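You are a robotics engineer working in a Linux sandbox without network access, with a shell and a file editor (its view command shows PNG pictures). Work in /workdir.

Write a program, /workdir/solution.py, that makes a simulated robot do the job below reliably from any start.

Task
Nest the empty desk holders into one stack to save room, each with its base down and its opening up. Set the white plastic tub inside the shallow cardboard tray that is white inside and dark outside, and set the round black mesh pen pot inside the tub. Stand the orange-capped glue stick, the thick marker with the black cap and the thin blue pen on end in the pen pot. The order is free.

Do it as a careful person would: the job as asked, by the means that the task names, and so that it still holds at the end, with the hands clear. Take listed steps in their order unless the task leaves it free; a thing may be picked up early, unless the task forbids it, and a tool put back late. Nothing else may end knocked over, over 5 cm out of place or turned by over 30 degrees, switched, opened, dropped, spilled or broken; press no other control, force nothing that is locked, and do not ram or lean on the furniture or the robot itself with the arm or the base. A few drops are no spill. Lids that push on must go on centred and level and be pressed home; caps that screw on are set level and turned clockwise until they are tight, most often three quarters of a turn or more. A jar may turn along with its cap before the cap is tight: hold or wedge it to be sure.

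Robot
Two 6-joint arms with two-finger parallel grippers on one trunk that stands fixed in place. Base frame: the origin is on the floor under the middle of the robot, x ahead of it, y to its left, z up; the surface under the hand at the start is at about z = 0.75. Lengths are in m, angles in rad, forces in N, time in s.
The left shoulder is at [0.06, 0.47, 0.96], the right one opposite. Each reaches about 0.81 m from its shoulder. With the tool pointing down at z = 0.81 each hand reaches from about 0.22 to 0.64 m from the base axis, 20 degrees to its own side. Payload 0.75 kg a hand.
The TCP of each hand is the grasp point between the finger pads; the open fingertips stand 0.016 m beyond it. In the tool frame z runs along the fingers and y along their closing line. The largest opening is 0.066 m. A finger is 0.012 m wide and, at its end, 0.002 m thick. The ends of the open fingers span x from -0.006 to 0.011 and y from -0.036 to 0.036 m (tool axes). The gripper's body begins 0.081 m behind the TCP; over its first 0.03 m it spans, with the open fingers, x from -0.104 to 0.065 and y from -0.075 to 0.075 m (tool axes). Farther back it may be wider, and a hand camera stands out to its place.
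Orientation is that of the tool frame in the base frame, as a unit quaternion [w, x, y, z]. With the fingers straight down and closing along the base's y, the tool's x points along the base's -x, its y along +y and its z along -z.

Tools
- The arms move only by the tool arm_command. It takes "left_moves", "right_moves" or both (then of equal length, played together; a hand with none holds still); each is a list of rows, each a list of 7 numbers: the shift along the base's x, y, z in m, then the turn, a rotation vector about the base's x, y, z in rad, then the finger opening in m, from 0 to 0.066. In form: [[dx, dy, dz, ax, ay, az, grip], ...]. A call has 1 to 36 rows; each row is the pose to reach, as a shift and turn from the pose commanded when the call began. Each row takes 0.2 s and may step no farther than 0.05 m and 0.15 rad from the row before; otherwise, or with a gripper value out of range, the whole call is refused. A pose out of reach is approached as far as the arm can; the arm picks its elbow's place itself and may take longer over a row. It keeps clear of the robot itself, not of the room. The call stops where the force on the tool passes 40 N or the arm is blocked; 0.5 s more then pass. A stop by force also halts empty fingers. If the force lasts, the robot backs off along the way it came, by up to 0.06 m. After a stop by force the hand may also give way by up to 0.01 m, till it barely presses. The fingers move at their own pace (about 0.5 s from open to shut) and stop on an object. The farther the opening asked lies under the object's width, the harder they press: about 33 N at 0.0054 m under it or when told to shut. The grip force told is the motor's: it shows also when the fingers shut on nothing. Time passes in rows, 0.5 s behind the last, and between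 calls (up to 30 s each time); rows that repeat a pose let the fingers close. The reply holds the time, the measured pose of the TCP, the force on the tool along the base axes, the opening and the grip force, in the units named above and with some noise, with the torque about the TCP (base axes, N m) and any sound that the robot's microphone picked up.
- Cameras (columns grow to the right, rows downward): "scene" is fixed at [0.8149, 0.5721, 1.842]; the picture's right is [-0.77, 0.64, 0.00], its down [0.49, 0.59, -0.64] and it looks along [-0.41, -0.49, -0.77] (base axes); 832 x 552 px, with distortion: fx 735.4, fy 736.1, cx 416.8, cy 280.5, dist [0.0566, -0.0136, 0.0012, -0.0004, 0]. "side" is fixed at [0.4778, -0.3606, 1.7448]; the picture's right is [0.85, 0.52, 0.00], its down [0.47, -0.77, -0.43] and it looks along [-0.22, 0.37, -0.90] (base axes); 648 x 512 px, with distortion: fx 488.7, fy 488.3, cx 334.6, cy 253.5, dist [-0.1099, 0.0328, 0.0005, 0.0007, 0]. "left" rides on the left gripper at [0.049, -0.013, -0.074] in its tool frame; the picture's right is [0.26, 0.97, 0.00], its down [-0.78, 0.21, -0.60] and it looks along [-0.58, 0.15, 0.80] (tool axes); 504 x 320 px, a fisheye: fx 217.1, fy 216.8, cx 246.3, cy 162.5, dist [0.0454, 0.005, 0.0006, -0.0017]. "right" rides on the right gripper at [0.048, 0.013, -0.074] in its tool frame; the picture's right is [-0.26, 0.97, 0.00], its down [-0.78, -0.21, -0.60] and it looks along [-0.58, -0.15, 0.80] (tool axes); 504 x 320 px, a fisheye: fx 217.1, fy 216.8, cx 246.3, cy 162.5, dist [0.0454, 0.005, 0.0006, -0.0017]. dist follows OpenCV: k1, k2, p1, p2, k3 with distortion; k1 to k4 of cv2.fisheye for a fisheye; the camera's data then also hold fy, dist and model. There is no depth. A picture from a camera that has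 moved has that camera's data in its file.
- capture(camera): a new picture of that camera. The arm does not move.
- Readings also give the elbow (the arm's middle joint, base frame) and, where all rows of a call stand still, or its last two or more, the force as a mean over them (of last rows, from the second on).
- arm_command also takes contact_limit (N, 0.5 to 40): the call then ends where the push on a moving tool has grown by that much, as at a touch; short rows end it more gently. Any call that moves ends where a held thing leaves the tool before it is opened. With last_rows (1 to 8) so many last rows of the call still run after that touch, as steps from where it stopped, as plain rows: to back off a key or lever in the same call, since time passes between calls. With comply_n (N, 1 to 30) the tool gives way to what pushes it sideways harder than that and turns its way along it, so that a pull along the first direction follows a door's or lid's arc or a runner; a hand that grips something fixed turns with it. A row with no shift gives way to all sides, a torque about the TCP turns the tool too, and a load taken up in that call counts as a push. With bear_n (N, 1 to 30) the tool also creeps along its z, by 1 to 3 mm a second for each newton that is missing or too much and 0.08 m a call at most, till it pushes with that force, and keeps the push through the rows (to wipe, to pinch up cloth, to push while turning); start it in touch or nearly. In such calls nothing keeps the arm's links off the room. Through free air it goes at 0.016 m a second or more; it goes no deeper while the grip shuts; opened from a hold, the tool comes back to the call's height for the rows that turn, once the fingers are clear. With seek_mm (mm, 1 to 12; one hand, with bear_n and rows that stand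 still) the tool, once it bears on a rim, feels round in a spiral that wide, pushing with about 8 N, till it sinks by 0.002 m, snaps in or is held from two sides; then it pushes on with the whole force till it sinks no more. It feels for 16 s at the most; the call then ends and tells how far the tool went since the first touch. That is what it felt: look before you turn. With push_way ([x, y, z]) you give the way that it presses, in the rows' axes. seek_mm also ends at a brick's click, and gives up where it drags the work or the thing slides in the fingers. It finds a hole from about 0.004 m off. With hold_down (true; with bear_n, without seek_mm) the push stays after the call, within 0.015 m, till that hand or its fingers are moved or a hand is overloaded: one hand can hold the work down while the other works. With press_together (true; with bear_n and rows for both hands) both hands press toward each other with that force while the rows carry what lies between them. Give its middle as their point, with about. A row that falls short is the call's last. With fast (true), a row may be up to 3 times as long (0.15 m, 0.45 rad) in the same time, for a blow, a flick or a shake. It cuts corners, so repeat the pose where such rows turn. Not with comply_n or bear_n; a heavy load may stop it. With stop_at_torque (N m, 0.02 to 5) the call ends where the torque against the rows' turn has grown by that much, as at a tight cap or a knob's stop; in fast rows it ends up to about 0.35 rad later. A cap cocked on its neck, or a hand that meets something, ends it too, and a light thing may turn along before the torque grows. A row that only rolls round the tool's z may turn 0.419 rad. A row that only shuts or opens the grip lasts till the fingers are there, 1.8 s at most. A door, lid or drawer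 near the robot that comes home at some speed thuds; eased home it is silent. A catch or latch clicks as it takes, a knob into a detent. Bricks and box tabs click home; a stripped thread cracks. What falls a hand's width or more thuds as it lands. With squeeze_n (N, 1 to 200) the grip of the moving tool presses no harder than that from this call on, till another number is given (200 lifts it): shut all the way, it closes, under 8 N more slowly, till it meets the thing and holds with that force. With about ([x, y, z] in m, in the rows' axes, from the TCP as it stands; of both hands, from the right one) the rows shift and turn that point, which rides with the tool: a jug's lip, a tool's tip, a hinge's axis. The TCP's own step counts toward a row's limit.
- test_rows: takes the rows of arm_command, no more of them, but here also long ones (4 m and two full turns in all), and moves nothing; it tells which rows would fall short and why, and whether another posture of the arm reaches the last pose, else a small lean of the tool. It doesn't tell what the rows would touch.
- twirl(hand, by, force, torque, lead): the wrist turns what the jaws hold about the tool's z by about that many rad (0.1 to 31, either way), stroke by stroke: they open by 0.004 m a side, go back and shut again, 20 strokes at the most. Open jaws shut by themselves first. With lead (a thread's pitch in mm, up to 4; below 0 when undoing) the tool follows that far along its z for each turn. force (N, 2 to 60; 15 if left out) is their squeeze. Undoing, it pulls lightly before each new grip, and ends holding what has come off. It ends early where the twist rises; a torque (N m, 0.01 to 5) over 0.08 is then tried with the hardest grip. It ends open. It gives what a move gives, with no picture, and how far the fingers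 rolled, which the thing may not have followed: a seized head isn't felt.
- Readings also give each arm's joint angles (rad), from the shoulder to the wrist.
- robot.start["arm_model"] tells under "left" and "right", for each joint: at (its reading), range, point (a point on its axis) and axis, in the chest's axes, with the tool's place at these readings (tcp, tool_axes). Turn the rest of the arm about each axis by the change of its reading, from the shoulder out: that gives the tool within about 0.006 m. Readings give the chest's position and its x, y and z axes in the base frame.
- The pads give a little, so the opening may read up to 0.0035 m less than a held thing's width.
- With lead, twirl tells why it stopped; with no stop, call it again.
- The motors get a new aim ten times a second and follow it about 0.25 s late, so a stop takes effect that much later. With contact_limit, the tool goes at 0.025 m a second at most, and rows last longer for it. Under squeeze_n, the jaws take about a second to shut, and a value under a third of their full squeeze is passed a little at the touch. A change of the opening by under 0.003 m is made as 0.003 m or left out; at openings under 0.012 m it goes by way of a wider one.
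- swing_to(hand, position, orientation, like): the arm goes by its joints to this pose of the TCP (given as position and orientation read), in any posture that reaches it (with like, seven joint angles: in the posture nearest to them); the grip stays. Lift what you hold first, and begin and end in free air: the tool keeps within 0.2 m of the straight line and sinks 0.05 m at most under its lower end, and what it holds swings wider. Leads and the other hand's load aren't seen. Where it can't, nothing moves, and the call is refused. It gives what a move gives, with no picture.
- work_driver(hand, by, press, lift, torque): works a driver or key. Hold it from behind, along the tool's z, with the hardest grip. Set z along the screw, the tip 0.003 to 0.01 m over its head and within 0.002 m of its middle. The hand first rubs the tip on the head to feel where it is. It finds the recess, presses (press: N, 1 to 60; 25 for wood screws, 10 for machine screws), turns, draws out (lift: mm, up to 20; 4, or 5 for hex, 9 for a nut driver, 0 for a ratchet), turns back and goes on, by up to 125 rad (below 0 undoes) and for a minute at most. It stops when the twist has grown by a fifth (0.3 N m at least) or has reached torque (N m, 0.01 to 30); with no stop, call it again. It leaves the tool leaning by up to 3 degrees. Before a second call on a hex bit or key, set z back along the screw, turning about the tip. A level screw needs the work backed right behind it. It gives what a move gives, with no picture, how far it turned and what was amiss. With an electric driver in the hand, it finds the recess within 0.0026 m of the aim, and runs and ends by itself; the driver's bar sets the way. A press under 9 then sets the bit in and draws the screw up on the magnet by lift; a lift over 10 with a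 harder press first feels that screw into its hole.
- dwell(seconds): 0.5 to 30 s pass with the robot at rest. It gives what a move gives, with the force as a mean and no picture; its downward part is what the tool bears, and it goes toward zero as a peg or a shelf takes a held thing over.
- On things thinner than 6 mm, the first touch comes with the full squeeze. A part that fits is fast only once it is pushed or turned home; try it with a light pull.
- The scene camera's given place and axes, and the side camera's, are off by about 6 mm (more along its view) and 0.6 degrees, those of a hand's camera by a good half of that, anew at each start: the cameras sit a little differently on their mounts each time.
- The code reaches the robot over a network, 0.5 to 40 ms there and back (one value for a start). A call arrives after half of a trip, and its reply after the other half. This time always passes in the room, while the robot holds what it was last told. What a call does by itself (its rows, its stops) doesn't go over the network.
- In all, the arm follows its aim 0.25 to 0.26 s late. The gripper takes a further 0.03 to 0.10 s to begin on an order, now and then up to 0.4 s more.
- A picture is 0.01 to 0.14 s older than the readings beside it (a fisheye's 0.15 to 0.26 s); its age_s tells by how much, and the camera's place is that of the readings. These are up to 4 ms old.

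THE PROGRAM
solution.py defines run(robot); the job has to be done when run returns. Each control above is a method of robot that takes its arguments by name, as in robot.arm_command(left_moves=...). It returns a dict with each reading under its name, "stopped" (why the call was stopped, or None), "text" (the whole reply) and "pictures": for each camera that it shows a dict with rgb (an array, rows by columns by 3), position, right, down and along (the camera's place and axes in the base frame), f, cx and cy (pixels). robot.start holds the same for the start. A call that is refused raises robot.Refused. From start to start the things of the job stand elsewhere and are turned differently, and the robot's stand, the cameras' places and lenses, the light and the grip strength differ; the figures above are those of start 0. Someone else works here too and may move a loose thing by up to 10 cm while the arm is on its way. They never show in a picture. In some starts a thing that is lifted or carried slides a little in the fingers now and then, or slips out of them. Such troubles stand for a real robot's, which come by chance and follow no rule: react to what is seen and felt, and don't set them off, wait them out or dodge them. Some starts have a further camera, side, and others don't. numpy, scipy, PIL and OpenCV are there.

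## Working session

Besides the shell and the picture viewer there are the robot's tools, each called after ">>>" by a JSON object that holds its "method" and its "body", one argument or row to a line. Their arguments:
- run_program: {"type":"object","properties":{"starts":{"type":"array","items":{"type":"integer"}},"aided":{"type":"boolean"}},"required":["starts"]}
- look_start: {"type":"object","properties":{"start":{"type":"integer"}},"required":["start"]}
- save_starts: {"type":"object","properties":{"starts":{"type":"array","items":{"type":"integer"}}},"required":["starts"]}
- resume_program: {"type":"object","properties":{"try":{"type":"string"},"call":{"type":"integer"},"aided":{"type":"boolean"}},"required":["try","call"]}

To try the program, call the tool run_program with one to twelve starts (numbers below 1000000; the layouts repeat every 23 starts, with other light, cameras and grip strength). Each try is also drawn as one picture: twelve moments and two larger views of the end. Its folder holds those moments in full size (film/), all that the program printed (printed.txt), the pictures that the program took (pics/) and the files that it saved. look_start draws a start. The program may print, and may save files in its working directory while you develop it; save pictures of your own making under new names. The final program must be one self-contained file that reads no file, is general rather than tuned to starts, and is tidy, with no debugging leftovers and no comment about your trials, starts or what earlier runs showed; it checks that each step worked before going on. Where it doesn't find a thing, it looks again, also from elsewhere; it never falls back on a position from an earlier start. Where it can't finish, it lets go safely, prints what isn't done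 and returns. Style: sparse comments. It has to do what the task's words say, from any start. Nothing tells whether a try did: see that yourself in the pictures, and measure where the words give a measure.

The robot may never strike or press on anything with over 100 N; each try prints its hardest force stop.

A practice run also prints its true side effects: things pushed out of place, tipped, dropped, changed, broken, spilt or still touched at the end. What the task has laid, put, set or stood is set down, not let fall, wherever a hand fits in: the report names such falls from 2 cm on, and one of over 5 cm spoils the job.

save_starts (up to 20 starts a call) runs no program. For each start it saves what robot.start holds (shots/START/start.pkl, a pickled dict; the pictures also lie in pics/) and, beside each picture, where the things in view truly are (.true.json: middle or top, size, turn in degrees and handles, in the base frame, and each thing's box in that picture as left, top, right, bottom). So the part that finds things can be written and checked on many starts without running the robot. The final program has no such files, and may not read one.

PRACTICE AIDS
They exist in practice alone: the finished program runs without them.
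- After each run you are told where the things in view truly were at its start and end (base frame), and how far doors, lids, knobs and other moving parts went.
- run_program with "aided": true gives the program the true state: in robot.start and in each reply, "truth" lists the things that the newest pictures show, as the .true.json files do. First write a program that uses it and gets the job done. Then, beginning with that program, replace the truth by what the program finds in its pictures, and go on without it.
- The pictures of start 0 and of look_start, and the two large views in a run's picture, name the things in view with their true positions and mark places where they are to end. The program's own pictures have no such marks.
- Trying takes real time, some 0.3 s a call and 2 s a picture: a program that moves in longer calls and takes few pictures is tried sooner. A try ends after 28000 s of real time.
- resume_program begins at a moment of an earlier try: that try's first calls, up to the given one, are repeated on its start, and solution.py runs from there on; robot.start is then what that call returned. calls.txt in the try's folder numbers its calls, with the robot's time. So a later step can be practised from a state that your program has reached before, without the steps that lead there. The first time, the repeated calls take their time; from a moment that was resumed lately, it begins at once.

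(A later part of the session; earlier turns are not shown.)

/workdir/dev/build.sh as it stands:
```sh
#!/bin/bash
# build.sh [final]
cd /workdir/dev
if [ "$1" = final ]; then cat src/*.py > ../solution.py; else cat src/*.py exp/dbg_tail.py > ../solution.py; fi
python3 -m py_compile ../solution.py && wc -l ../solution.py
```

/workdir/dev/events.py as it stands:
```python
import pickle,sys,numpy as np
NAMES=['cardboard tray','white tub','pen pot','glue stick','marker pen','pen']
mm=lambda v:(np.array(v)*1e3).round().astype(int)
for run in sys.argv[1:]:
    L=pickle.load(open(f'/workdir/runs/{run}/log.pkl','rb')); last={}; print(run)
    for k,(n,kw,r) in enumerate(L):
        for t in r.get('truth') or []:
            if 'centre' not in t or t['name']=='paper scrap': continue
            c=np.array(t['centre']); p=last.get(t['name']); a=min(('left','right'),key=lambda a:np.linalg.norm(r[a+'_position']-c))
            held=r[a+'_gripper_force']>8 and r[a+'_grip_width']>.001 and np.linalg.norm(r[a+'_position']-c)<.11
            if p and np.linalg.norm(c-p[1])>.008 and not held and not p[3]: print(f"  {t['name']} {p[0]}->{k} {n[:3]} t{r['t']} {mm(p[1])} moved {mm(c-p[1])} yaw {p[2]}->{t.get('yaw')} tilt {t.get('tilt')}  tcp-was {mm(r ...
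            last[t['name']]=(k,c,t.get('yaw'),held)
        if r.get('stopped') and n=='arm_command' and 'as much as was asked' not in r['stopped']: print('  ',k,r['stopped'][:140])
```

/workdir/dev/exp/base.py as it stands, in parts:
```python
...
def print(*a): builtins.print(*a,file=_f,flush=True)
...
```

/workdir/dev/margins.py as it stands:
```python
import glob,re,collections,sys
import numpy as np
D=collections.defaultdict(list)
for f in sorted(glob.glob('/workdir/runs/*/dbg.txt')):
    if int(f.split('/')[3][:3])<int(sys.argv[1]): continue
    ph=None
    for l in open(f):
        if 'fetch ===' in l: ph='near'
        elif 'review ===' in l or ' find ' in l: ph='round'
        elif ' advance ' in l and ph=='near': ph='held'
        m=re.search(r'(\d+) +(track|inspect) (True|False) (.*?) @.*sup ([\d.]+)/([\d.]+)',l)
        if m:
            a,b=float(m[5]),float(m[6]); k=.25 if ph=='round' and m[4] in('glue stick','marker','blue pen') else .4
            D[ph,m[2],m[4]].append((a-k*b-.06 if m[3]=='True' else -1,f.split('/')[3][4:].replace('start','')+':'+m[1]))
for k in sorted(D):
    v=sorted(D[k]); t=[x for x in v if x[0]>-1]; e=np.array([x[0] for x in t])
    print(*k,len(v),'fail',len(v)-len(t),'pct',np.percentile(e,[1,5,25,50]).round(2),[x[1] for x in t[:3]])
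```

```bash
cd /workdir/dev; cat src/f_sight.py
```

```text
ARM_DOUBT = np.r_[rad([1, 1.2, 1, 2, 2, 2, 0.35, 0.35, 0.35]), [0.003] * 3]
VIEW_DOUBT = np.r_[rad([0.25] * 3), [0.0012] * 3]


def spread(T, degrees, millimetres, about=None):
    """Columns are the likely errors of pose T: turns about and shifts along the base's axes or a frame's."""
    about = frame(p=T[:3, 3]) if about is None else about
    return twists(about[:3, :3], about[:3, 3] - T[:3, 3]) * np.r_[rad(degrees), np.array(millimetres) / 1000]


def changed(T, changes):
    return Rotation.from_rotvec(changes[:, :3]).as_matrix() @ T[:3, :3], T[:3, 3] + changes[:, 3:]


def resting_poses(thing, lying, area):
    """Turns and places that cover an area of the desk, with their spacing."""
    low, high = np.array(area)
    if lying:
        along, across, turns = 0.014, min(0.8 * thing.radius, 0.007), np.arange(0, 360, min(1300 * thing.radius, 12))
    elif thing.round:
        along, across, turns = *[0.006 if isinstance(thing, Rod) else 0.003] * 2, [0]
    else:
        along, across, turns = 0.02, 0.02, np.arange(0, 180, 9)
    height = thing.radius if lying else thing.length / 2 if isinstance(thing, Rod) else 0
    size = norm(high - low) / 2
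    grid = lattice(np.arange(-size, size, along), np.arange(-size, size, across), [0])
    R, p = [], []
    for turn in rad(turns):
        points = grid @ rot_z(turn).T + (*(low + high) / 2, TABLE + height + 0.002)
        p.append(points[((points[:, :2] > low) & (points[:, :2] < high)).all(1)])
        R.append(np.broadcast_to(rot_z(turn) @ rot_y(lying * np.pi / 2), (len(p[-1]), 3, 3)))
    return np.concatenate(R), np.concatenate(p), across


class Sight:
    """One running estimate of both arms' errors and of where the things are."""

    def __init__(self, desk, arms):
        self.desk, self.arms = desk, arms
        for arm in arms:
            arm.offset, arm.mount = np.zeros(6), np.eye(4)
        for thing in desk.things:
            thing.pose, thing.sure = None, False
        self.slots = {arm: slice(12 * k, 12 * k + 12) for k, arm in enumerate(arms)}
        self.slots.update({thing: slice(24 + 6 * k, 30 + 6 * k) for k, thing in enumerate(desk.things)})
        self.posterior = np.diag(np.r_[ARM_DOUBT, ARM_DOUBT, np.ones(36)] ** 2)
        self.random = np.random.default_rng(0)
        self.begin([])

    def begin(self, views):
        """Takes up new pictures; what the earlier ones told becomes the prior."""
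        self.views, self.seen, self.prior = views, [], self.posterior.copy()
        self.drift = np.zeros(len(self.prior) + 6 * len(views))

    def assume(self, thing, T, doubt):
        """Replaces what was known of a thing's pose."""
        thing.pose, slot = T, self.slots[thing]
        for cov in (self.prior, self.posterior):
            cov[slot, :] = cov[:, slot] = 0
            cov[slot, slot] = doubt @ doubt.T
        self.drift[slot] = 0

    def polish(self, thing, T, doubt, views=None):
        """(score, pose) of the best pose within about this doubt of T."""
        best, total = None, np.zeros(6)
        for scale in (1, 0.6, 0.35, 0.2, 0.1):
            draws = total + self.random.normal(size=(160, 6)) * scale
            draws[0] = total
            R, p = changed(T, draws @ doubt.T)
            blur = 0.5 * scale * norm(doubt[3:], axis=0).max()
            scores = sum(np.maximum(view.score(thing.outline(T), R, p, blur), 0) for view in views or self.views)
            k = (scores - 0.004 * (draws ** 2).sum(1)).argmax()
            best, total = (scores[k], frame(R[k], p[k])), draws[k]
        return best

    def search(self, thing, R, p, spacing, count=5, apart=0.03):
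        """The likeliest few distinct poses among many."""
        for pieces, keep in ((thing.outline(R)[1::4], 3000), (thing.outline(R), 300)):
            scores = np.zeros(len(p))
            for view in self.views:
                near = np.flatnonzero(view.sample(view.project(p))[:, 3] > (0.5 if isinstance(thing, Rod) else -1))
                scores[near] += np.maximum(view.score(pieces, R[near], p[near], 0.8 * spacing), 0) ** 2
            order = np.argsort(-scores)[:keep]
            R, p = R[order], p[order]
        found = []
        for T in map(frame, R, p):
            if len(found) < count and all(norm(T[:3, 3] - F[:3, 3]) > apart or abs(T - F).max() > 0.5 for F in found):
                found.append(T)
        return found

    def fit(self, things, reaches, hints=None):
        """Adjusts arms and things to the outlines in the pictures; hints say where a view shows a thing."""
        size, count, bins = len(self.drift), len(self.prior), self.desk.bins()
        prior = np.diag(np.r_[np.zeros(count), np.tile(VIEW_DOUBT, len(self.views)) ** -2.0])
        prior[:count, :count] = inv(self.prior)
        for reach in reaches:
            pairs = hints or {(view, thing): thing.pose for view in self.views for thing in things}
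            matches = [(view, thing, *view.match(thing, T, reach, bins)[:3]) for (view, thing), T in pairs.items()]
            for _ in range(3):
                H, b = prior.copy(), -prior @ self.drift
                for view, thing, points, planes, weights in matches:
                    if weights.sum() < 0.12:
                        continue
                    points, planes = apply(thing.pose, points), planes @ view.pose[:3, :3].T
                    rays = points - view.pose[:3, 3]
                    pull = planes * view.focal[0] / norm(rays, axis=1, keepdims=True)
                    errors, A = (pull * rays).sum(1), np.c_[np.cross(points, pull), pull]
                    tolerance = (8 if hints else 0.8) + 0.3 * reach * norm(pull, axis=1)
                    weights = weights * (4 if thing is self.desk.tray else 12) / (1 + (errors / tolerance) ** 2)
                    B, own = np.zeros((6, size)), count + 6 * self.views.index(view)
                    B[:, self.slots[thing]] = twists(np.eye(3), thing.pose[:3, 3])
                    B[:, own:own + 6] = -twists(view.pose[:3, :3], view.pose[:3, 3])
                    B[:, self.slots[view.arm]] = np.c_[-view.arm.hinges(view.read + view.arm.offset), B[:, own:own + 6]]
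                    H += B.T @ (A.T * weights @ A) @ B
                    b -= B.T @ (A.T @ (weights * errors))
                self.shift(np.linalg.solve(H, b))
            hints = None
        self.posterior = inv(H)[:count, :count]

    def shift(self, step):
        self.drift += step
        for arm in self.arms:
            change = step[self.slots[arm]]
            arm.offset = arm.offset + change[:6]
            arm.mount = arm.mount @ nudged(np.eye(4), change[6:])
        for thing in self.desk.things:
            if thing.pose is not None:
                thing.pose = nudged(thing.pose, step[self.slots[thing]])
        for view, change in zip(self.views, step[len(self.prior):].reshape(-1, 6)):
            view.slack = view.slack @ nudged(np.eye(4), change)
            view.place()

    def support(self, thing):
        """How much of the outline is found where it should be and how much is in view, summed over the views."""
        matches = [view.match(thing, thing.pose, 0.001, self.desk.bins()) for view in self.views]
        return sum(match[2].sum() for match in matches), sum(match[3] for match in matches)

    def evidence(self, thing):
        """Above 0 if the pictures bear out the thing's pose; a load also has to lie between the pads."""
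        if any(arm.load is thing and thing.gap(apply(arm.pose, PADS)).min() > 0.004 for arm in self.arms):
            return -1.0
        found, visible = self.support(thing)
        return found - (0.25 if thing.potted or thing is self.desk.glue and thing.standing else 0.4) * visible - 0.06

    def confirm(self, thing, options, handicap=0.0, margin=0.0):
        """Fits each (pose, doubt) on trial and adopts the best, if the pictures bear it out; early ones are favoured."""
        others, reaches = [other for other in self.seen if other is not thing], (0.005, 0.0025, 0.001)
        pose, prior, posterior, drift = thing.pose, self.prior.copy(), self.posterior.copy(), self.drift.copy()
        best = margin, None
        for rank, option in enumerate(options):
            self.assume(thing, *option)
            self.fit(others + [thing], reaches)
            merit = self.evidence(thing) * (1 if rank else 1.15) - min(rank, 2) * handicap
            best = max(best, (merit, option), key=lambda trial: trial[0])
            self.shift(drift - self.drift)
            thing.pose, self.prior, self.posterior = pose, prior.copy(), posterior.copy()
        if best[1]:
            self.assume(thing, *best[1])
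            self.seen = others + [thing]
            self.fit(self.seen, reaches)
        thing.sure = bool(best[1])
        return thing.sure

    def anchor(self, areas):
        """Finds big things while the arms' errors are still unknown, and learns these errors from them."""
        hints = {}
        for thing, area in areas.items():
            options, (R, p, spacing) = [], resting_poses(thing, False, area)
            for other in self.desk.bins():
                beside = other.beyond(apply(inv(other.pose), p)) > 0
                R, p = R[beside], p[beside]
            for T in self.search(thing, R, p, spacing, count=8, apart=0.04):
                seen = {view: self.polish(thing, T, spread(T, (1.5, 1.5, 3), (15, 15, 6)), [view]) for view in self.views}
                options.append((sum(score ** 2 for score, _ in seen.values()), T, seen))
            _, T, seen = max(options, key=lambda option: option[0])
            self.assume(thing, shifted(T, -0.002 * UP), spread(T, (0.7, 0.7, 30), (50, 50, 1)))
            hints.update({(view, thing): pose for view, (score, pose) in seen.items() if score > 0.25})
        self.fit(list(areas), (0.004, 0.008, 0.004, 0.002), hints)
        self.seen = list(areas)

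    def resting(self, thing, area, postures, guess=None):
        """Likely (pose, doubt) of a thing that rests in an area, lying or not as the postures say."""
        guesses = [] if guess is None else [guess]
        poses = [T for lying in postures for T in self.search(thing, *resting_poses(thing, lying, area))]
        scored = []
        for T in (self.desk.settled(thing, T) for T in guesses + poses):
            turn = 0 if thing.round and abs(T[2, 2]) > 0.7 else 4
            scored.append(self.polish(thing, T, spread(T, (0, 0, turn), (5, 5, 0) if thing.round else (9, 9, 0))))
        scored.sort(key=lambda option: -option[0])
        poses = guesses + [T for score, T in scored[:3] if score > scored[0][0] / 2]
        return [(T, spread(T, (0.7, 0.7, 5), (10, 10, 1))) for T in (self.desk.settled(thing, T) for T in poses)]

    def toppled(self, thing, area):
        """Likely (pose, doubt) of a fallen thing that lies on or against the wall of a holder."""
        relief, spacing = self.desk.relief(thing), 0.007 if thing.round else 0.02
        grid, skin = lattice(*[np.arange(low, high, spacing) for low, high in zip(*area)]), thing.skin
        turns = Rotation.random(700, 0)
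        if not thing.round:
            turns = Rotation.from_rotvec(0.2 * turns.as_rotvec()) * Rotation.from_matrix(thing.pose[:3, :3])
        R, p = [], []
        for turn in turns.as_matrix():
            points = (skin @ turn.T)[::len(skin) // 50]
            cells = np.int32((grid[:, None] + points[:, :2]) / CELL + 400)
            heights = (relief[cells[..., 0], cells[..., 1]] - points[:, 2]).max(1)
            raised = heights + points[:, 2].min() - TABLE
            p.append(np.c_[grid, heights][(raised > 0.001) & (raised < 0.06)])
            R.append(np.broadcast_to(turn, (len(p[-1]), 3, 3)))
        found = self.search(thing, np.concatenate(R), np.concatenate(p), spacing, count=6)
        scored = [self.polish(thing, T, spread(T, (6, 6, 6), [1000 * spacing] * 3)) for T in found]
        return [(T, spread(T, (4, 4, 4), (6, 6, 6))) for _, T in sorted(scored, key=lambda option: -option[0])[:2]]

    def righted(self, pot, T):
        """The outline of a tipped pot fits either way round; its base is the darker end."""
        ends, votes = apply(T, np.array([pot.loop(z, 0.015, 0.008)[0] for z in (0, pot.height)])), 0
        for view in self.views:
            colours, end_on = view.sample(view.project(ends)), unit(ends.mean((0, 1)) - view.pose[:3, 3]) @ T[:3, 2]
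            base, mouth = np.log(colours[..., :3].mean((1, 2)) + 5)
            votes += (mouth - base) * colours[..., 3].mean(1).min() ** 2 * end_on ** 4
        return T if votes >= 0 or T[2, 2] > 0.95 else T @ frame(rot_y(np.pi), pot.height * UP)

    def leaning(self, rod):
        """Likely (pose, doubt) of a stick that stands in the pot."""
        pot, count = rod.holder, 30000
        feet, tops = (np.minimum(1.3 * np.sqrt(self.random.random((count, 1))), 1) * (pot.radius - pot.lip - rod.radius)
                      * unit(self.random.normal(size=(count, 3)) * (1, 1, 0)) for _ in range(2))
        axes = unit(tops - feet + (pot.height - pot.floor) * UP)
        R = Rotation.from_rotvec(unit(np.cross(UP, axes)) * np.arccos(axes[:, 2:])).as_matrix()
        p = pot.pose[:3, 3] + feet + pot.floor * UP + axes * rod.length / 2
        poses = [rod.pose] * rod.placed
        for turn in [0, np.pi] if not poses else [np.pi * (rod.pose[2, 2] < 0)]:
            found = self.search(rod, R @ rot_y(turn), p, 0.003, count=4, apart=0.009)
            poses += [self.polish(rod, T, spread(T, (2, 2, 0), (2, 2, 1)))[1] for T in found]
        return [(T, spread(T, (3, 3, 1), (3, 3, 1.5))) for T in poses]

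    def glimpse(self, rod):
        """Whether the stick's colour shows in the pot from two sides; mesh and neighbours may hide its outline."""
        points = apply(rod.holder.pose, lattice(*[np.linspace(-0.028, 0.028, 15)] * 2, np.linspace(0.01, 0.095, 20)))
        colours = np.stack([view.sample(view.project(points)) for view in self.views])
        hues = colours[..., :3] @ rod.hue / (colours[..., :3].mean(-1) + 12)
        shown = (hues - np.median(hues, 1, keepdims=True) > 0.33) & (colours[..., 3] > 0.99)
        return (shown.sum(0) >= 2).sum() >= 3

    def gripped(self, arm):
        """Likely (pose, doubt) of a load, which may have turned or slid between the pads."""
        thing, rod = arm.load, isinstance(arm.load, Rod)
        near = spread(thing.pose, (1.5, 7, 1.5) if rod else (5, 6, 2), (5, 1, 5), arm.pose)
        wide = spread(thing.pose, (2, 18, 2) if rod else (7, 12, 2), (8 if thing.round else 35, 1, 8), arm.pose)
        wide = np.c_[wide, np.r_[0, 0, 0, 0.025 * rod * thing.pose[:3, 2]]]
        found = self.search(thing, *changed(thing.pose, self.random.normal(size=(9000, 7)) @ wide.T), 0.004, count=1)
        return [(T, near) for T in (thing.pose, self.polish(thing, thing.pose, near)[1],
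                                    self.polish(thing, found[0], near / 2)[1])]

    def clutter(self, area, step=0.003):
        """Rows of x, y, top of tall things, found where the pictures agree with each other above the desk."""
        heights = TABLE + np.arange(0, 0.125, 0.008)
        axes = [np.arange(low, high, step) for low, high in zip(*area)]
        cells = np.float32(np.roll(np.stack(np.meshgrid(heights, *axes, indexing="ij"), -1), -1, -1))
        views = [view for view in self.views if view.arm.side * np.mean(area, 0)[1] > 0]
        pixels = [np.float32(view.project(cells)) for view in views]
        for view, thing in itertools.product(views, self.desk.bins()):
            view.cover(apply(thing.pose, thing.skin * (1.06, 1.1, 1.05)))
        agreement, sights = np.zeros(cells.shape[:3]), np.zeros((len(views), *cells.shape[:3]), bool)
        for k, layer in enumerate(cells):
            details = []
            for view, uv, seen in zip(views, pixels, sights):
                colours, eye = view.sample(uv[k]), view.pose[:3, 3]
                seen[k] = (colours[..., 3] > 0.99) & (norm(layer[..., :2] - eye[:2], axis=-1) < 1.1 * (eye[2] - TABLE))
                mask, tone = np.float32(seen[k]), np.log(colours[..., :3] + 15)
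                mean = blurred(tone * mask[..., None], 3) / (blurred(mask, 3)[..., None] + 1e-6)
                details.append(soft(5 * (tone - mean)) * mask[..., None])
            count, own = sights[:, k].sum(0), np.square(details).sum((0, 3))
            shared = np.square(np.sum(details, 0)).sum(-1) - own
            agreement[k] = blurred(shared, 1.6) / blurred(own * np.maximum(count - 1, 0) + 0.04 * count ** 2 + 1.5, 1.6)
        wins = np.zeros(agreement.shape)
        for view, uv, seen in zip(views, pixels, sights):
            best, at = np.zeros(view.image.shape[:2]), tuple(np.int32(uv[seen] + 0.5).T[::-1])
            np.maximum.at(best, at, agreement[seen])
            wins[seen] += agreement[seen] > cv2.dilate(best, np.ones((3, 3)))[at] - 0.06
        agreement *= wins >= np.maximum(0.7 * sights.sum(0), 3)
        tops = np.take_along_axis(cells, agreement.argmax(0)[None, ..., None], 0)[0]
        self.desk.clutter = np.zeros((0, 3))
        tall = (agreement.max(0) > 0.45) & (tops[..., 2] > TABLE + 0.044) & (self.desk.gap(tops) > 0.02)
        count, labels = cv2.connectedComponents(cv2.morphologyEx(np.uint8(tall), cv2.MORPH_OPEN, np.ones((3, 3))))
        blobs = [labels == k for k in range(1, count) if agreement[:, labels == k].max() > 0.75]
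        self.desk.clutter = np.array([np.median(tops[blob], 0) + 0.01 * UP for blob in blobs]).reshape(-1, 3)
```

```bash
cd /workdir/dev; cat src/g_job.py; cat exp/dbg_tail.py
```

```text
WHOLE_DESK = ((0.18, -0.6), (0.74, 0.6))
LEFT_HALF = ((0.18, -0.1), (0.74, 0.58))
RIGHT_HALF = ((0.18, -0.6), (0.72, 0.05))
# x and y of the spot looked at, heading, slant, distance, spin
SURVEY = {
    "right": [(0.32, -0.25, 0, 0, 0.42, 0), (0.52, -0.22, 0, 22, 0.44, 0), (0.42, -0.28, 0, 5, 0.42, 80),
              (0.43, -0.05, 80, 25, 0.44, 0), (0.45, -0.15, 40, 30, 0.42, -80)],
    "left": [(0.25, 0.24, 0, 0, 0.38, 0), (0.4, 0.26, 0, 10, 0.4, 0), (0.54, 0.24, 0, 25, 0.38, 0),
             (0.44, 0.36, 0, 8, 0.36, 80), (0.42, 0.14, -40, 15, 0.36, -50), (0.42, -0.08, -80, 35, 0.46, 0),
             (0.52, 0.14, -30, 30, 0.38, 150), (0.45, 0.36, 90, 25, 0.34, 0), (0.3, 0.24, 180, 22, 0.32, 180)]}
ATTEMPTS = 9


def around(T, reach):
    return T[:2, 3] - reach, T[:2, 3] + reach


class Job:
    def __init__(self, robot):
        self.robot, self.desk = robot, Desk()
        self.arms = left, right = Arm(robot, "left"), Arm(robot, "right")
        left.other, right.other = right, left
        self.planner, self.sight = Planner(self.desk, self.arms), Sight(self.desk, self.arms)

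    def drive(self, arm, path, step):
        if path is None:
            raise Trouble(f"no free way for the {arm.name} arm")
        stopped = arm.follow(path, step)
        for hand in self.arms:
            if hand.load and (hand.width < hand.load.thinnest or hand is arm and "left the tool" in str(stopped)):
                lost, hand.load = hand.load, None
                lost.pose, lost.sure, lost.slipped = self.desk.settled(lost, lost.pose), False, True
                self.withdraw(hand)
                raise Trouble(f"the {lost.name} slipped out of the fingers")
        if stopped:
            raise Trouble(f"the {arm.name} arm was stopped")

    def go(self, arm, T):
        self.drive(arm, self.planner.route(arm, T), 0.02 if arm.load else 0.028)

    def slide(self, arm, T, step=0.012):
        self.drive(arm, arm.line(arm.pose, T), step)

    def advance(self, arm, T, stride):
        """Goes straight toward T, stride by stride; tells whether something held the hand back."""
        start, drag, trail = arm.pose, arm.force[2] if arm.force[2] > 3 else np.inf, 0.004
        stride *= np.clip((arm.reach(arm.q) / 0.3) ** 2, 0.35, 1)  # a folded arm is stiffer
        count = int(distance(start, T) / stride) + 1
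        for goal in (blend(start, T, (k + 1) / count) for k in range(count)):
            trail = np.clip(arm.lag, 0.001, trail)
            self.slide(arm, goal, stride / 3)
            if arm.lag > trail + 0.002 + 0.2 * stride or arm.force[2] > drag + 6.5:
                arm.relax()
                return True
            drag = min(drag, max(arm.force[2], 3))
        return False

    def withdraw(self, arm, way_out=UP):
        T = arm.pose
        ways = (arm.line(T, backed(T, length, way)) for length in (0.07, 0.05, 0.03) for way in (way_out, -T[:3, 2]))
        self.drive(arm, next(filter(None, ways), None), 0.012)

    def park(self, arm):
        T = frame(tool(0), (0.3, 0.52 * arm.side, 1.08))
        if distance(arm.pose, T) > 0.03:
            self.go(arm, T)

    def picture(self, arm):
        return View(self.robot.capture(camera=arm.name)["pictures"][arm.name], arm)

    def scan(self, spin=0):
        """Pictures the whole desk from both hands."""
        views = []
        self.park(self.arms[0])
        for arm in self.arms[::-1]:
            arm.opening = OPEN
            for x, y, heading, slant, away, turn in SURVEY[arm.name]:
                T = arm.eye_on(np.array([x, y, TABLE]), rad(heading), rad(slant), away, rad(turn + spin))
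                if arm.ik(T) is not None:
                    self.go(arm, T)
                    views.append(self.picture(arm))
            self.park(arm)
        self.sight.begin(views)

    def look_round(self, point):
        """Pictures a place from several sides with a free hand."""
        spot, views = np.array([*point[:2], TABLE + 0.04]), []
        arm = min(self.arms, key=lambda hand: (bool(hand.load), norm(spot - hand.shoulder)))
        if not arm.other.load:
            self.park(arm.other)
        arm.opening = OPEN

        def dislike(way):
            nearness = [max(1 - norm(way - unit(spot - view.pose[:3, 3])) / 0.6, 0) for view in views]
            return 6 * sum(nearness) - 3 * way[2] ** 2 + self.sight.random.random()

        for _ in range(4):
            T = self.planner.vantage(arm, spot, 0.33, dislike, [arm.other.q])
            if T is not None:
                self.go(arm, T)
            views.append(self.picture(arm))
        self.sight.begin(views)

    def survey(self):
        desk = self.desk
        for spin, right, left in ((0, RIGHT_HALF, LEFT_HALF), (-25, RIGHT_HALF, LEFT_HALF), (20, WHOLE_DESK, WHOLE_DESK)):
            self.scan(spin)
            self.sight.anchor({desk.tray: ((0.25, -0.4), (0.7, 0.4)), desk.tub: right})
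            for thing in (*desk.rods, desk.pot):
                self.sight.confirm(thing, self.sight.resting(thing, left, [thing in desk.rods[1:]]))
            if min(self.sight.evidence(desk.tray), self.sight.evidence(desk.tub)) > 0:
                desk.tray.sure, desk.tub.sure, desk.tub.home = True, True, desk.tub.pose
                return self.sight.clutter(LEFT_HALF)
            self.sight = Sight(desk, self.arms)
        raise Trouble("the tray and the tub weren't found")

    def adopt(self, thing, options, **caution):
        """Moves a thing, with what it holds, to the option that the pictures bear out, if there is one."""
        old, inside = thing.pose, self.desk.contents(thing)
        if self.sight.confirm(thing, options, **caution) and inside and norm((thing.pose - old)[:2, 3]) > 0.012:
            for content in inside:
                content.pose = shifted(content.pose, (thing.pose - old)[:3, 3] * (1, 1, 0))
        if not thing.sure and thing.potted:
            thing.sure = self.sight.glimpse(thing)
        return thing.sure

    def track(self, thing):
        """Tells whether the newest pictures show the thing near where it was."""
        if thing.potted:
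            return self.adopt(thing, self.sight.leaning(thing))
        if self.desk.propped(thing) or thing is self.desk.pot and not thing.standing:
            return self.adopt(thing, [(thing.pose, spread(thing.pose, (2, 2, 2), (4, 4, 2)))])
        options = self.sight.resting(thing, around(thing.pose, 0.12), [not thing.standing], thing.pose)
        return self.adopt(thing, options, handicap=0.05)

    def seek(self, thing, area):
        """Tells whether the newest pictures show the thing in an area, in any posture."""
        desk, sight = self.desk, self.sight
        for other in desk.bins():
            if other is not thing and sight.support(other)[1] > 0.6 and not any(arm.load is other for arm in self.arms):
                self.track(other)
        options = sight.resting(thing, area, [False] * (thing not in desk.rods[1:]) + [True] * thing.round)
        options += [(T, spread(T, (5, 5, 5), (8, 8, 8))) for T, _ in options[:1]]
        if thing is not desk.tray and thing.pose is not None:
            options += sight.toppled(thing, around(thing.pose, 0.18))
        if isinstance(thing, Rod) and desk.pot.pose is not None:
            options += sight.leaning(thing)
        if thing is desk.pot:
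            options = [(sight.righted(thing, T), doubt) for T, doubt in options]
        return self.adopt(thing, options, margin=0.2)

    def find(self, thing):
        if thing.pose is not None:
            self.look_round(thing.pose[:3, 3])
            if self.seek(thing, around(thing.pose, 0.2)):
                return
        if not any(arm.load for arm in self.arms) and (thing.slipped or not thing.potted):
            self.scan(self.sight.random.uniform(-30, 30))
            if self.seek(thing, WHOLE_DESK):
                return
        raise Trouble(f"the {thing.name} wasn't found")

    def review(self, latest):
        """Looks at the stack from several sides and follows up every thing in it."""
        self.look_round((latest.holder if isinstance(latest, Rod) else latest).pose[:3, 3])
        for thing in self.desk.things:
            if thing is self.desk.tray or thing.placed:
                self.track(thing)

    def choose_grasp(self, thing):
        """The arm, TCP pose and opening; the farther arm helps out where the nearer one has no good grasp."""
        near, options = self.planner.nearest_arm(thing.pose[:3, 3]), []
        for arm in (near, near.other):
            grasp = None if options and options[0][0] < 4 else self.planner.best_grasp(arm, thing)
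            if grasp:
                options.append((grasp[0] + (arm is not near), arm, *grasp[2:]))
        if not options:
            raise Trouble(f"the {thing.name} is out of reach")
        return min(options, key=lambda option: option[0])[1:]

    def approach(self, thing):
        """Brings an open hand just above the thing, looking twice on the way; gives the arm and its grasp."""
        for _ in range(4):
            arm, T, arm.opening = self.choose_grasp(thing)
            if ball_gap(arm.other.balls(arm.other.q), arm.balls(arm.ik(backed(T, 0.06, thing.way_out)))) < 0.08:
                self.park(arm.other)
            for height, move, tolerance in ((0.06, self.go, 0.025), (0.038, self.slide, 0.012)):
                move(arm, backed(T, height, thing.way_out))
                self.sight.begin([self.picture(arm)])
                before = thing.pose
                seen = self.track(thing) or thing.overlooked >= 3  # then the views from all round have to do
                if not seen or norm((thing.pose - before)[:3, 2:] * (0.03, 1)) > tolerance:
                    thing.sure, thing.overlooked = False, thing.overlooked + (not seen)
                    self.withdraw(arm)
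                    raise Trouble(f"the {thing.name} isn't where it was")
                grasp = self.planner.best_grasp(arm, thing, T)
                if not grasp or distance(T, grasp[2]) > 0.02:
                    self.withdraw(arm)
                    break
                T = grasp[2]
            else:
                return arm, T
        raise Trouble(f"the {thing.name} wasn't seen steadily")

    def fetch(self, thing):
        arm, T = self.approach(thing)
        opening, way = arm.opening, thing.way_out
        low = isinstance(thing, Rod) and T[2, 3] < TABLE + 0.036 and not self.desk.propped(thing)
        self.slide(arm, backed(T, 0.03, way), 0.006)
        blocked = self.advance(arm, backed(T, 0.008 * low, way), 0.016)
        if low and not blocked:
            self.advance(arm, backed(T, -0.02, way), 0.007)
        if not blocked:
            arm.grip(0)
        if blocked or not thing.thinnest < arm.width < thing.thinnest + 0.012:
            thing.sure = False
            self.planner.misses.append(T)
            arm.grip(opening)
            self.withdraw(arm, way)
            raise Trouble(f"the fingers missed the {thing.name}")
        arm.load, arm.hold, thing.slipped = thing, thing.centred(inv(arm.pose) @ thing.pose), False
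        self.slide(arm, self.planner.lift(arm))
        return arm

    def watch(self, arm, seat, across):
        """Brings the other hand's camera to where it sees the load above its holder, square to a direction."""
        thing = arm.load
        busy = [arm.q, arm.ik(seat), arm.ik(shifted(seat, self.planner.rise(thing) * UP))]
        target = (seat @ arm.hold)[:3, 3] * (1, 1, 0) + (0.88 if isinstance(thing, Rod) else 0.86) * UP

        def dislike(way):
            return 6 * abs(unit(way[:2]) @ unit(across[:2])) ** 2 + 4 * abs(way[2] + 0.65) + self.sight.random.random() / 2

        T = self.planner.vantage(arm.other, target, 0.36 if thing is self.desk.tub else 0.26, dislike, busy)
        arm.other.opening = OPEN
        if T is not None and distance(T, arm.other.pose) > 0.03:
            self.go(arm.other, T)

    def inspect(self, arm, seat=None):
        """Measures where the holder is and how the load sits in the fingers; with a seat, from one more side."""
        thing, views = arm.load, [self.picture(hand) for hand in (arm, arm.other)]
        if seat is not None:
            self.watch(arm, seat, thing.holder.pose[:3, 3] - views[1].pose[:3, 3])
            views.append(self.picture(arm.other))
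        self.sight.begin(views)
        self.track(thing.holder)
        if self.sight.confirm(thing, self.sight.gripped(arm), handicap=0.08):
            arm.hold = inv(arm.pose) @ thing.pose

    def seat(self, arm, former=None):
        best = self.planner.best_seat(arm, arm.load, arm.hold, former)
        if not best:
            raise Trouble(f"no way to set the {arm.load.name} into the {arm.load.holder.name}")
        return best[1]

    def line_up(self, arm):
        """Brings the load just above its holder, looking twice on the way; gives the TCP pose at its seat."""
        thing, T, seen = arm.load, self.seat(arm), False
        for _ in range(3):
            self.watch(arm, T, np.cross(T[:3, 1], UP))
            for drop, move in ((0, self.go), (0.016, self.slide)):
                move(arm, shifted(T, (self.planner.rise(thing) - drop) * UP))
                self.inspect(arm, T if thing.round else None)
                if not thing.holder.sure:
                    raise Trouble(f"the {thing.holder.name} isn't where it was")
                aimed, T, seen = T, self.seat(arm, T), seen or thing.sure
                if distance(aimed, T) > 0.02:
                    break
                if drop and seen:
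                    return T
        raise Trouble(f"the {thing.name} wasn't lined up")

    def deliver(self, arm):
        thing, T = arm.load, self.line_up(arm)
        above = shifted(T, (self.planner.rise(thing) - 0.018) * UP)
        self.slide(arm, above, 0.006)
        touched = self.advance(arm, shifted(T, 0.008 * UP), 0.02) or self.advance(arm, shifted(T, -0.024 * UP), 0.007)
        if isinstance(thing, Bin):
            self.inspect(arm)
        if not (touched and thing.placed):
            self.slide(arm, above)
            raise Trouble(f"the {thing.name} didn't come to rest in the {thing.holder.name}")
        self.let_go(arm)
        self.review(thing)

    def let_go(self, arm):
        thing, arm.load = arm.load, None
        thing.sure = False
        arm.grip(self.planner.release(thing))
        self.withdraw(arm)

    def put_back(self, arm):
        """Sets the load down where it is easy to take again or, with no way there, right under the hand."""
        rest = self.planner.best_seat(arm, arm.load, arm.hold, aside=True)
        path = rest and self.planner.route(arm, shifted(rest[1], 0.04 * UP))
        if path:
            self.drive(arm, path, 0.02)
        self.advance(arm, shifted(arm.pose, (TABLE - 0.02 - arm.load.foot) * UP), 0.01)
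        arm.load.returns += 1
        self.let_go(arm)

    def attempt(self, action, *arguments):
        try:
            action(*arguments)
        except Exception as trouble:  # whatever it is, the hands still have to let go safely
            print(f"Setback: {trouble}.")

    def empty_hands(self):
        for arm in self.arms * 3:
            if arm.load:
                self.attempt(self.put_back, arm)

    def proceed(self, thing):
        """Takes a thing from wherever it is now into its holder."""
        arm = next((arm for arm in self.arms if arm.load is thing), None)
        for each in [thing.holder] + [thing] * (not arm):
            if not each.sure:
                self.find(each)
        if arm or not thing.placed:
            arm = arm or self.fetch(thing)
            (self.deliver if self.planner.best_seat(arm, thing, arm.hold) else self.put_back)(arm)

    def place(self, thing):
        for count in range(1, ATTEMPTS + 1):
            self.attempt(self.proceed, thing)
            if thing.sure and thing.placed and not any(arm.load for arm in self.arms):
                return
            if count % 3 == 0:
                self.empty_hands()

    def unfinished(self):
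        return [thing for thing in self.desk.things[1:] if not (thing.sure and thing.placed)]

    def work(self):
        self.survey()
        for thing in self.desk.things[1:] * 2:
            if thing in self.unfinished() and (thing.holder is self.desk.tray or thing.holder.placed):
                self.place(thing)

    def run(self):
        self.attempt(self.work)
        self.empty_hands()
        for arm in self.arms:
            self.attempt(self.park, arm)
        for thing in self.unfinished():
            print(f"Not done: the {thing.name} isn't seen in the {thing.holder.name}.")


def run(robot):
    Job(robot).run()


# ---------------- development wrapper ----------------
import pickle, time, traceback, functools, os
_f = open(os.environ.get('DBG', 'dbg.txt'), 'w'); _depth = [0]; _J = [None]
np.set_printoptions(precision=1, suppress=True, linewidth=200)
NAMES = ['cardboard tray', 'white tub', 'pen pot', 'glue stick', 'marker pen', 'pen']
def dbg(*a): print(f'{_J[0].robot.n:3d}' + ' ' * _depth[0], *a, file=_f, flush=True)
class Rec:
    def __init__(s, robot):
        s.r = robot; s.start = robot.start; s.Refused = robot.Refused; s.all = [('start', {}, robot.start)]; s.last = dict(robot.start); s.truth = {}; s.n = 0; s.upd(robot.start)
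    def upd(s, r):
        for t in r.get('truth', []) or []:
            if 'top' not in t: s.truth[t['name']] = dict(t, n=s.n)
    def __getattr__(s, name):
        def call(**kw):
            r = getattr(s.r, name)(**kw); s.last.update(r); s.n += 1; s.all.append((name, kw, dict(s.last, pictures=r.get('pictures', {}), truth=r.get('truth')))); s.upd(r)
            if r.get('stopped') and ('contact_limit' not in kw or 'left the' in r['stopped']): dbg('STOP', r['stopped'][:150])
            return r
        return call
    def save(s):
        if 'DBG' not in os.environ: pickle.dump(s.all, open('log.pkl', 'wb'))
def _mid(th, T): return apply(T, UP * th.height / 2) if isinstance(th, Bin) else T[:3, 3]
def _st(th):
    J = _J[0]
    if th.pose is None: return f'{th.name}: None'
    t = J.robot.truth.get(NAMES[J.desk.things.index(th)]); f, v = J.sight.support(th); c = _mid(th, th.pose)
    s = f'{th.name} @{(c*1e3).round().astype(int)} lean {np.degrees(np.arccos(abs(th.pose[2,2]))):.0f} sup {f:.2f}/{v:.2f}'
    if t: s += f" err {((c-t['centre'])*1e3).round().astype(int)} tilt {t.get('tilt')}" + ('' if J.robot.n - t['n'] < 2 else f" (old {t['n']})")
    return s
def _desc(T): return f"{(T[:3,3]*1e3).round().astype(int)} h{np.degrees(bearing(T[:3,2])):.0f} t{np.degrees(np.arccos(-T[2,2])):.0f} {'camlow' if T[2,0]<0 else 'camhi'}"
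def _wrap(cls, name, post=None, pre=None):
    if not hasattr(cls, name): return
    f = getattr(cls, name)
    def g(self, *a, **k):
        if pre: dbg(name, pre(self, *a, **k))
        _depth[0] += 1; t0 = time.time()
        try: r = f(self, *a, **k)
        except Exception as e:
            if not getattr(e, 'told', 0): dbg('TROUBLE', name, e if isinstance(e, Trouble) else traceback.format_exc()); e.told = 1
            raise
        finally: _depth[0] -= 1
        if post: dbg(name, post(self, r, *a, **k), f'({time.time()-t0:.0f}s)' if time.time() - t0 > 2.5 and cls is not Job else '')
        return r
    setattr(cls, name, g)
def _mv(J, r, arm, T, *a, **k): return f"{arm.name[0]} {_desc(T)} e{((arm.pose-T)[:3,3]*1e3).round().astype(int)} {np.degrees(norm(turn_between(T,arm.pose))):.1f}d w{arm.width*1e3:.1f}" + (' TOUCH' if r else '') + (f' lag{_lag}' if r is not None else '')
_wrap(Job, 'go', _mv); _wrap(Job, 'advance', _mv)
_sl = Job.slide; _wrap(Job, 'slide', _mv); _sv = Job.slide; _adv = Job.advance; _lag = []
def _quiet(J, arm, T, *a): _sl(J, arm, T, *a); _lag.append(round((arm.pose - T)[2, 3] * 1e3))
def _advance(J, arm, T, stride):
    Job.slide = _quiet; _lag.clear()
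    try: return _adv(J, arm, T, stride)
    finally: Job.slide = _sv
Job.advance = _advance
_wrap(Job, 'survey', lambda J, r, *a: '\n      '.join([''] + [_st(t) for t in J.desk.things] + [f"clutter {(J.desk.clutter*1e3).round().astype(int).tolist()} stamp {J.robot.truth.get('rubber stamp',{}).get('centre')}"]))
_wrap(Job, 'track', lambda J, r, th, *a, **k: f'{r} {_st(th)}')
_wrap(Job, 'find', lambda J, r, th, *a, **k: _st(th), lambda J, th, *a, **k: th.name)
_wrap(Job, 'fetch', None, lambda J, th: f'=== {th.name}')
_wrap(Job, 'review', None, lambda J, th: '===')
_wrap(Job, 'seek', lambda J, r, th, *a, **k: f'{r} {_st(th)}')
_wrap(Job, 'inspect', lambda J, r, arm, *a, **k: f'{arm.load.sure} {_st(arm.load)} hold {(_mid(arm.load,arm.hold)*1e3).round().astype(int)} {arm.hold[:3,2].round(2).tolist()}')
_wrap(Job, 'put_back', None, lambda J, a: '==='); _wrap(Job, 'place'); _wrap(Job, 'proceed'); _wrap(Job, 'deliver')
_wrap(Planner, 'best_grasp', lambda P, r, *a, **k: r and f'{r[0]:.1f} {_desc(r[2])}')
_snaps = []; _pic = Job.picture; _begin = Sight.begin
def _picture(J, arm):
    v = _pic(J, arm); v.n = J.robot.n; return v
def _snap(S, views):
    if views and hasattr(views[0], 'n'):
        th = S.desk.things
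        _snaps.append(dict(shots=[v.n for v in views], post=S.posterior.copy(), things=[(t.pose, t.sure) for t in th], clutter=S.desk.clutter,
                           arms=[(a.offset, a.mount, a.load and th.index(a.load), a.hold, a.opening) for a in S.arms]))
    _begin(S, views)
Job.picture = _picture; Sight.begin = _snap
def run(robot):
    robot = Rec(robot); _J[0] = Job(robot)
    try: _J[0].run()
    except Exception:
        print(traceback.format_exc()[-400:]); dbg(traceback.format_exc())
    finally:
        robot.save(); pickle.dump(_snaps, open(os.environ.get('SNAP', 'snaps.pkl'), 'wb'))
```

```bash
cd /workdir/runs; for r in 024_start139 024_start150 024_start155 024_start148; do echo "== $r"; grep -n -B6 -A3 "TROUBLE" $r/dbg.txt | cut -c1-150 | head -24; done; cd ../dev; python3 events.py 024_start139 024_start150 024_start155 024_start148 2>&1 | tail -20
```

```text
== 024_start139
58- 69    best_grasp 2.5 [251 210 843] h-91 t24 camlow 
59- 70    go l [252 210 903] h-91 t24 camlow e[ 1  2 -1] 0.5d w45.9 
60- 71    track True pen pot @[282 201 799] lean 0 sup 0.61/0.87 err [17 45  0] tilt 0 
61- 71    best_grasp 3.6 [243 201 843] h-90 t24 camlow 
62- 72    slide l [243 201 881] h-90 t24 camlow e[ 0 -1  0] 0.2d w45.9 
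63- 73    track True pen pot @[265 146 799] lean 0 sup 0.44/0.74 err [ 4 -1  0] tilt 0 
64: 74    TROUBLE fetch the pen pot isn't where it was
65- 74   find pen pot
66- 75    go r [ 300 -520 1080] h0 t0 camlow e[1 2 0] 0.2d w65.8 
67- 76    go l [ 277  155 1041] h92 t0 camhi e[ 1  1 -1] 0.4d w66.1 
== 024_start150
58- 68    best_grasp 1.6 [283 148 843] h-90 t25 camlow 
59- 69    go l [283 148 903] h-90 t25 camlow e[0 2 0] 0.3d w46.1 
60- 70    track True pen pot @[318 149 800] lean 1 sup 0.74/0.88 err [-7 -2  1] tilt 0 
61- 70    best_grasp 2.0 [278 149 844] h-90 t25 camlow 
62- 71    slide l [278 150 882] h-90 t25 camlow e[0 1 1] 0.4d w46.1 
63- 72    track True pen pot @[360 104 799] lean 0 sup 0.31/0.43 err [-7 -2  0] tilt 0 
64: 73    TROUBLE fetch the pen pot isn't where it was
65- 73   find pen pot
66- 74    go r [ 300 -520 1080] h0 t0 camlow e[-2  1  0] 0.1d w65.6 
67- 75    go l [ 369  117 1041] h119 t0 camhi e[3 0 0] 0.6d w66.0 
== 024_start155
59- 69    go r [ 300 -520 1080] h0 t0 camlow e[-2  1 -2] 0.2d w65.8 
60- 70    go l [295 191 900] h-46 t12 camlow e[-1  0  1] 0.4d w46.0 
61- 71    track True pen pot @[308 227 799] lean 0 sup 0.67/0.90 err [ 38 -28   0] tilt 0 
62- 71    best_grasp 2.3 [281 200 841] h-46 t12 camlow 
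63- 72    slide l [281 200 879] h-46 t12 camlow e[2 0 0] 0.4d w46.0 
64- 73    track True pen pot @[264 263 799] lean 0 sup 0.55/0.62 err [3 0 0] tilt 0 
65: 74    TROUBLE fetch the pen pot isn't where it was
66- 74   find pen pot
67- 75    go l [ 251  270 1041] h-127 t0 camhi e[ 2 -2  3] 0.5d w66.0 
68- 77    go l [ 312  319 1030] h-120 t15 camlow e[-1  0  0] 0.5d w66.0 
== 024_start148
126-154    best_grasp 2.8 [429 184 773] h-16 t36 camlow 
127-155    go l [430 193 832] h-16 t36 camlow e[ 1 -2  0] 0.5d w40.0 
128-156    track True marker @[483 181 758] lean 90 sup 1.00/1.00 err [ 55 -24  -1] tilt 0 
129-156    best_grasp 3.2 [431 186 773] h-16 t36 camlow 
130-157    slide l [431 192 811] h-16 t36 camlow e[-1  1 -1] 0.4d w40.0 
131-158    track True marker @[408 218 758] lean 90 sup 0.71/0.74 err [ 6  0 -1] tilt 0 
132:159    TROUBLE fetch the marker isn't where it was
133-159   find marker
134-160    go l [ 409  234 1041] h144 t0 camhi e[ 1 -1  2] 0.7d w65.9 
135-162    go l [ 435  349 1003] h-96 t30 camlow e[1 0 1] 0.4d w65.9 
024_start139
  pen pot 69->70 arm t164.4 [285 212 799] moved [-20 -56   0] yaw -111.0->-110.0 tilt 0  tcp-was [-36   4 102]
  pen pot 71->72 arm t166.3 [265 156 799] moved [-4 -9  0] yaw -110.0->-110.0 tilt 0  tcp-was [-25  48  81]
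024_start150
  pen pot 70->71 arm t159.6 [325 151 799] moved [ 42 -45   0] yaw 59.0->59.0 tilt 0  tcp-was [-44   2  82]
024_start155
  pen pot 69->70 arm t167.6 [318 217 799] moved [-48  38   0] yaw -112.0->-111.0 tilt 0  tcp-was [-27 -23 100]
  pen pot 71->72 arm t169.4 [270 255 799] moved [-9  8  0] yaw -111.0->-111.0 tilt 0  tcp-was [ 10 -51  78]
  pen 251->252 arm t528.8 [336 -29 830] moved [ 3 28 -4] yaw -136.0->88.0 tilt 90  tcp-was [ -5  16 112]
024_start148
  marker pen 154->155 arm t326.9 [479 180 759] moved [-47  23   0] yaw 177.0->175.0 tilt 0  tcp-was [-53  12  70]
  marker pen 156->157 arm t329.0 [428 205 759] moved [-26  13   0] yaw 175.0->174.0 tilt 0  tcp-was [ -3 -13  47]
  marker pen 287->288 arm t615.9 [360  19 826] moved [18 -2 -3] yaw -84.0->-12.0 tilt 72  tcp-was [-28 -27 112]
  pen 287->288 arm t615.9 [348  -6 830] moved [ 14  19 -11] yaw -62.0->-119.0 tilt 64  tcp-was [-16  -2 108]
```

```bash
cd /workdir/dev; python3 margins.py 24 2>&1 | tail -30
```

```text
held inspect blue pen 21 fail 0 pct [0.36 0.37 0.5  0.63] ['151:234', '149:257', '149:252']
held inspect glue stick 21 fail 0 pct [0.24 0.27 0.37 0.44] ['149:134', '155:146', '151:130']
held inspect marker 20 fail 0 pct [0.16 0.18 0.34 0.4 ] ['153:184', '153:189', '149:176']
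held inspect pen pot 31 fail 0 pct [0.18 0.2  0.34 0.38] ['150:98', '154:100', '148:89']
held inspect white tub 30 fail 0 pct [0.35 0.37 0.46 0.48] ['148:45', '153:59', '148:48']
held track cardboard tray 30 fail 0 pct [0.07 0.08 0.1  0.12] ['152:45', '140:48', '148:48']
held track pen pot 62 fail 0 pct [0.45 0.54 0.67 0.71] ['153:231', '152:180', '152:248']
held track white tub 31 fail 0 pct [0.23 0.26 0.32 0.69] ['148:102', '155:115', '152:102']
near track blue pen 26 fail 0 pct [0.2  0.2  0.25 0.29] ['152:226', '152:228', '150:216']
near track glue stick 20 fail 0 pct [-0.02  0.07  0.23  0.42] ['151:117', '152:115', '151:119']
near track marker 22 fail 0 pct [0.34 0.35 0.39 0.44] ['139:172', '148:158', '155:169']
near track pen pot 26 fail 0 pct [0.08 0.09 0.16 0.2 ] ['150:72', '139:73', '151:74']
near track white tub 20 fail 0 pct [0.04 0.05 0.05 0.06] ['140:34', '151:34', '152:34']
round track blue pen 10 fail 0 pct [0.22 0.23 0.37 0.73] ['151:257', '140:246', '150:261']
round track cardboard tray 57 fail 0 pct [0.44 0.7  0.78 0.83] ['152:224', '152:69', '149:69']
round track glue stick 30 fail 0 pct [0.62 0.78 1.07 1.4 ] ['154:244', '150:214', '154:197']
round track marker 20 fail 0 pct [0.51 0.57 0.8  0.99] ['150:214', '149:202', '139:214']
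round track pen pot 44 fail 0 pct [0.31 0.59 1.12 1.29] ['148:242', '149:232', '152:224']
round track white tub 57 fail 0 pct [0.67 0.94 1.62 1.73] ['152:224', '148:242', '155:82']
```

```bash
cd /workdir/dev; cp -r src src_v7; ./build.sh final; cd ..; python3 -m pyflakes solution.py 2>&1 | head; awk 'length>120{print FILENAME": "FNR": "length}' solution.py | wc -l; awk '{if(length>m)m=length}END{print m}' solution.py; grep -n "open(\|pickle\|truth\|dbg\|os\.\|time\." solution.py; grep -n "#" solution.py | cut -c1-170
python3 - <<'E'
import ast,re,collections
s=open('/workdir/solution.py').read(); t=ast.parse(s)
words=collections.Counter(re.findall(r'[A-Za-z_]\w*',s))
names=set()
for n in ast.walk(t):
    if isinstance(n,(ast.FunctionDef,ast.ClassDef)): names.add(n.name)
    if isinstance(n,ast.Name) and isinstance(n.ctx,ast.Store): names.add(n.id)
    if isinstance(n,ast.Attribute) and isinstance(n.ctx,ast.Store): names.add(n.attr)
    if isinstance(n,ast.arg): names.add(n.arg)
print('once:',[n for n in names if words[n]<2])
for f in ast.walk(t):
    if isinstance(f,ast.FunctionDef):
        st={n.id for n in ast.walk(f) if isinstance(n,ast.Name) and isinstance(n.ctx,ast.Store)}|{a.arg for a in f.args.args}
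        ld={n.id for n in ast.walk(f) if isinstance(n,ast.Name) and isinstance(n.ctx,ast.Load)}
        u=st-ld-{'_'}
        if u: print(f.name,f.lineno,u)
stores={n.attr for n in ast.walk(t) if isinstance(n,ast.Attribute) and isinstance(n.ctx,ast.Store)}
loads={n.attr for n in ast.walk(t) if isinstance(n,ast.Attribute) and isinstance(n.ctx,ast.Load)}
print('attrs never read',stores-loads)
E
```

```text
1528 ../solution.py
python3.13: No module named pyflakes
6
124
105:GIVE = rad(0.378)  # of the shoulder, per N m
304:    returns = 0  # how often it was put back on the desk
305:    overlooked = 0  # how often a close look failed to show it
306:    sheen = 0.0  # width of the pale seam along its outline
340:        self.bank = bank  # lean of fingers that touch both the lip and the wall under it
391:        self.stub = stub  # length left behind the grasp
555:            # Flat fingers slanted across a curved wall only hold it near their tips.
873:        # Averaging along each piece keeps the wires of a mesh from passing for it.
1182:# x and y of the spot looked at, heading, slant, distance, spin
1225:        stride *= np.clip((arm.reach(arm.q) / 0.3) ** 2, 0.35, 1)  # a folded arm is stiffer
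1369:                seen = self.track(thing) or thing.overlooked >= 3  # then the views from all round have to do
1483:        except Exception as trouble:  # whatever it is, the hands still have to let go safely
once: []
attempt 1480 {'self'}
attrs never read set()
```

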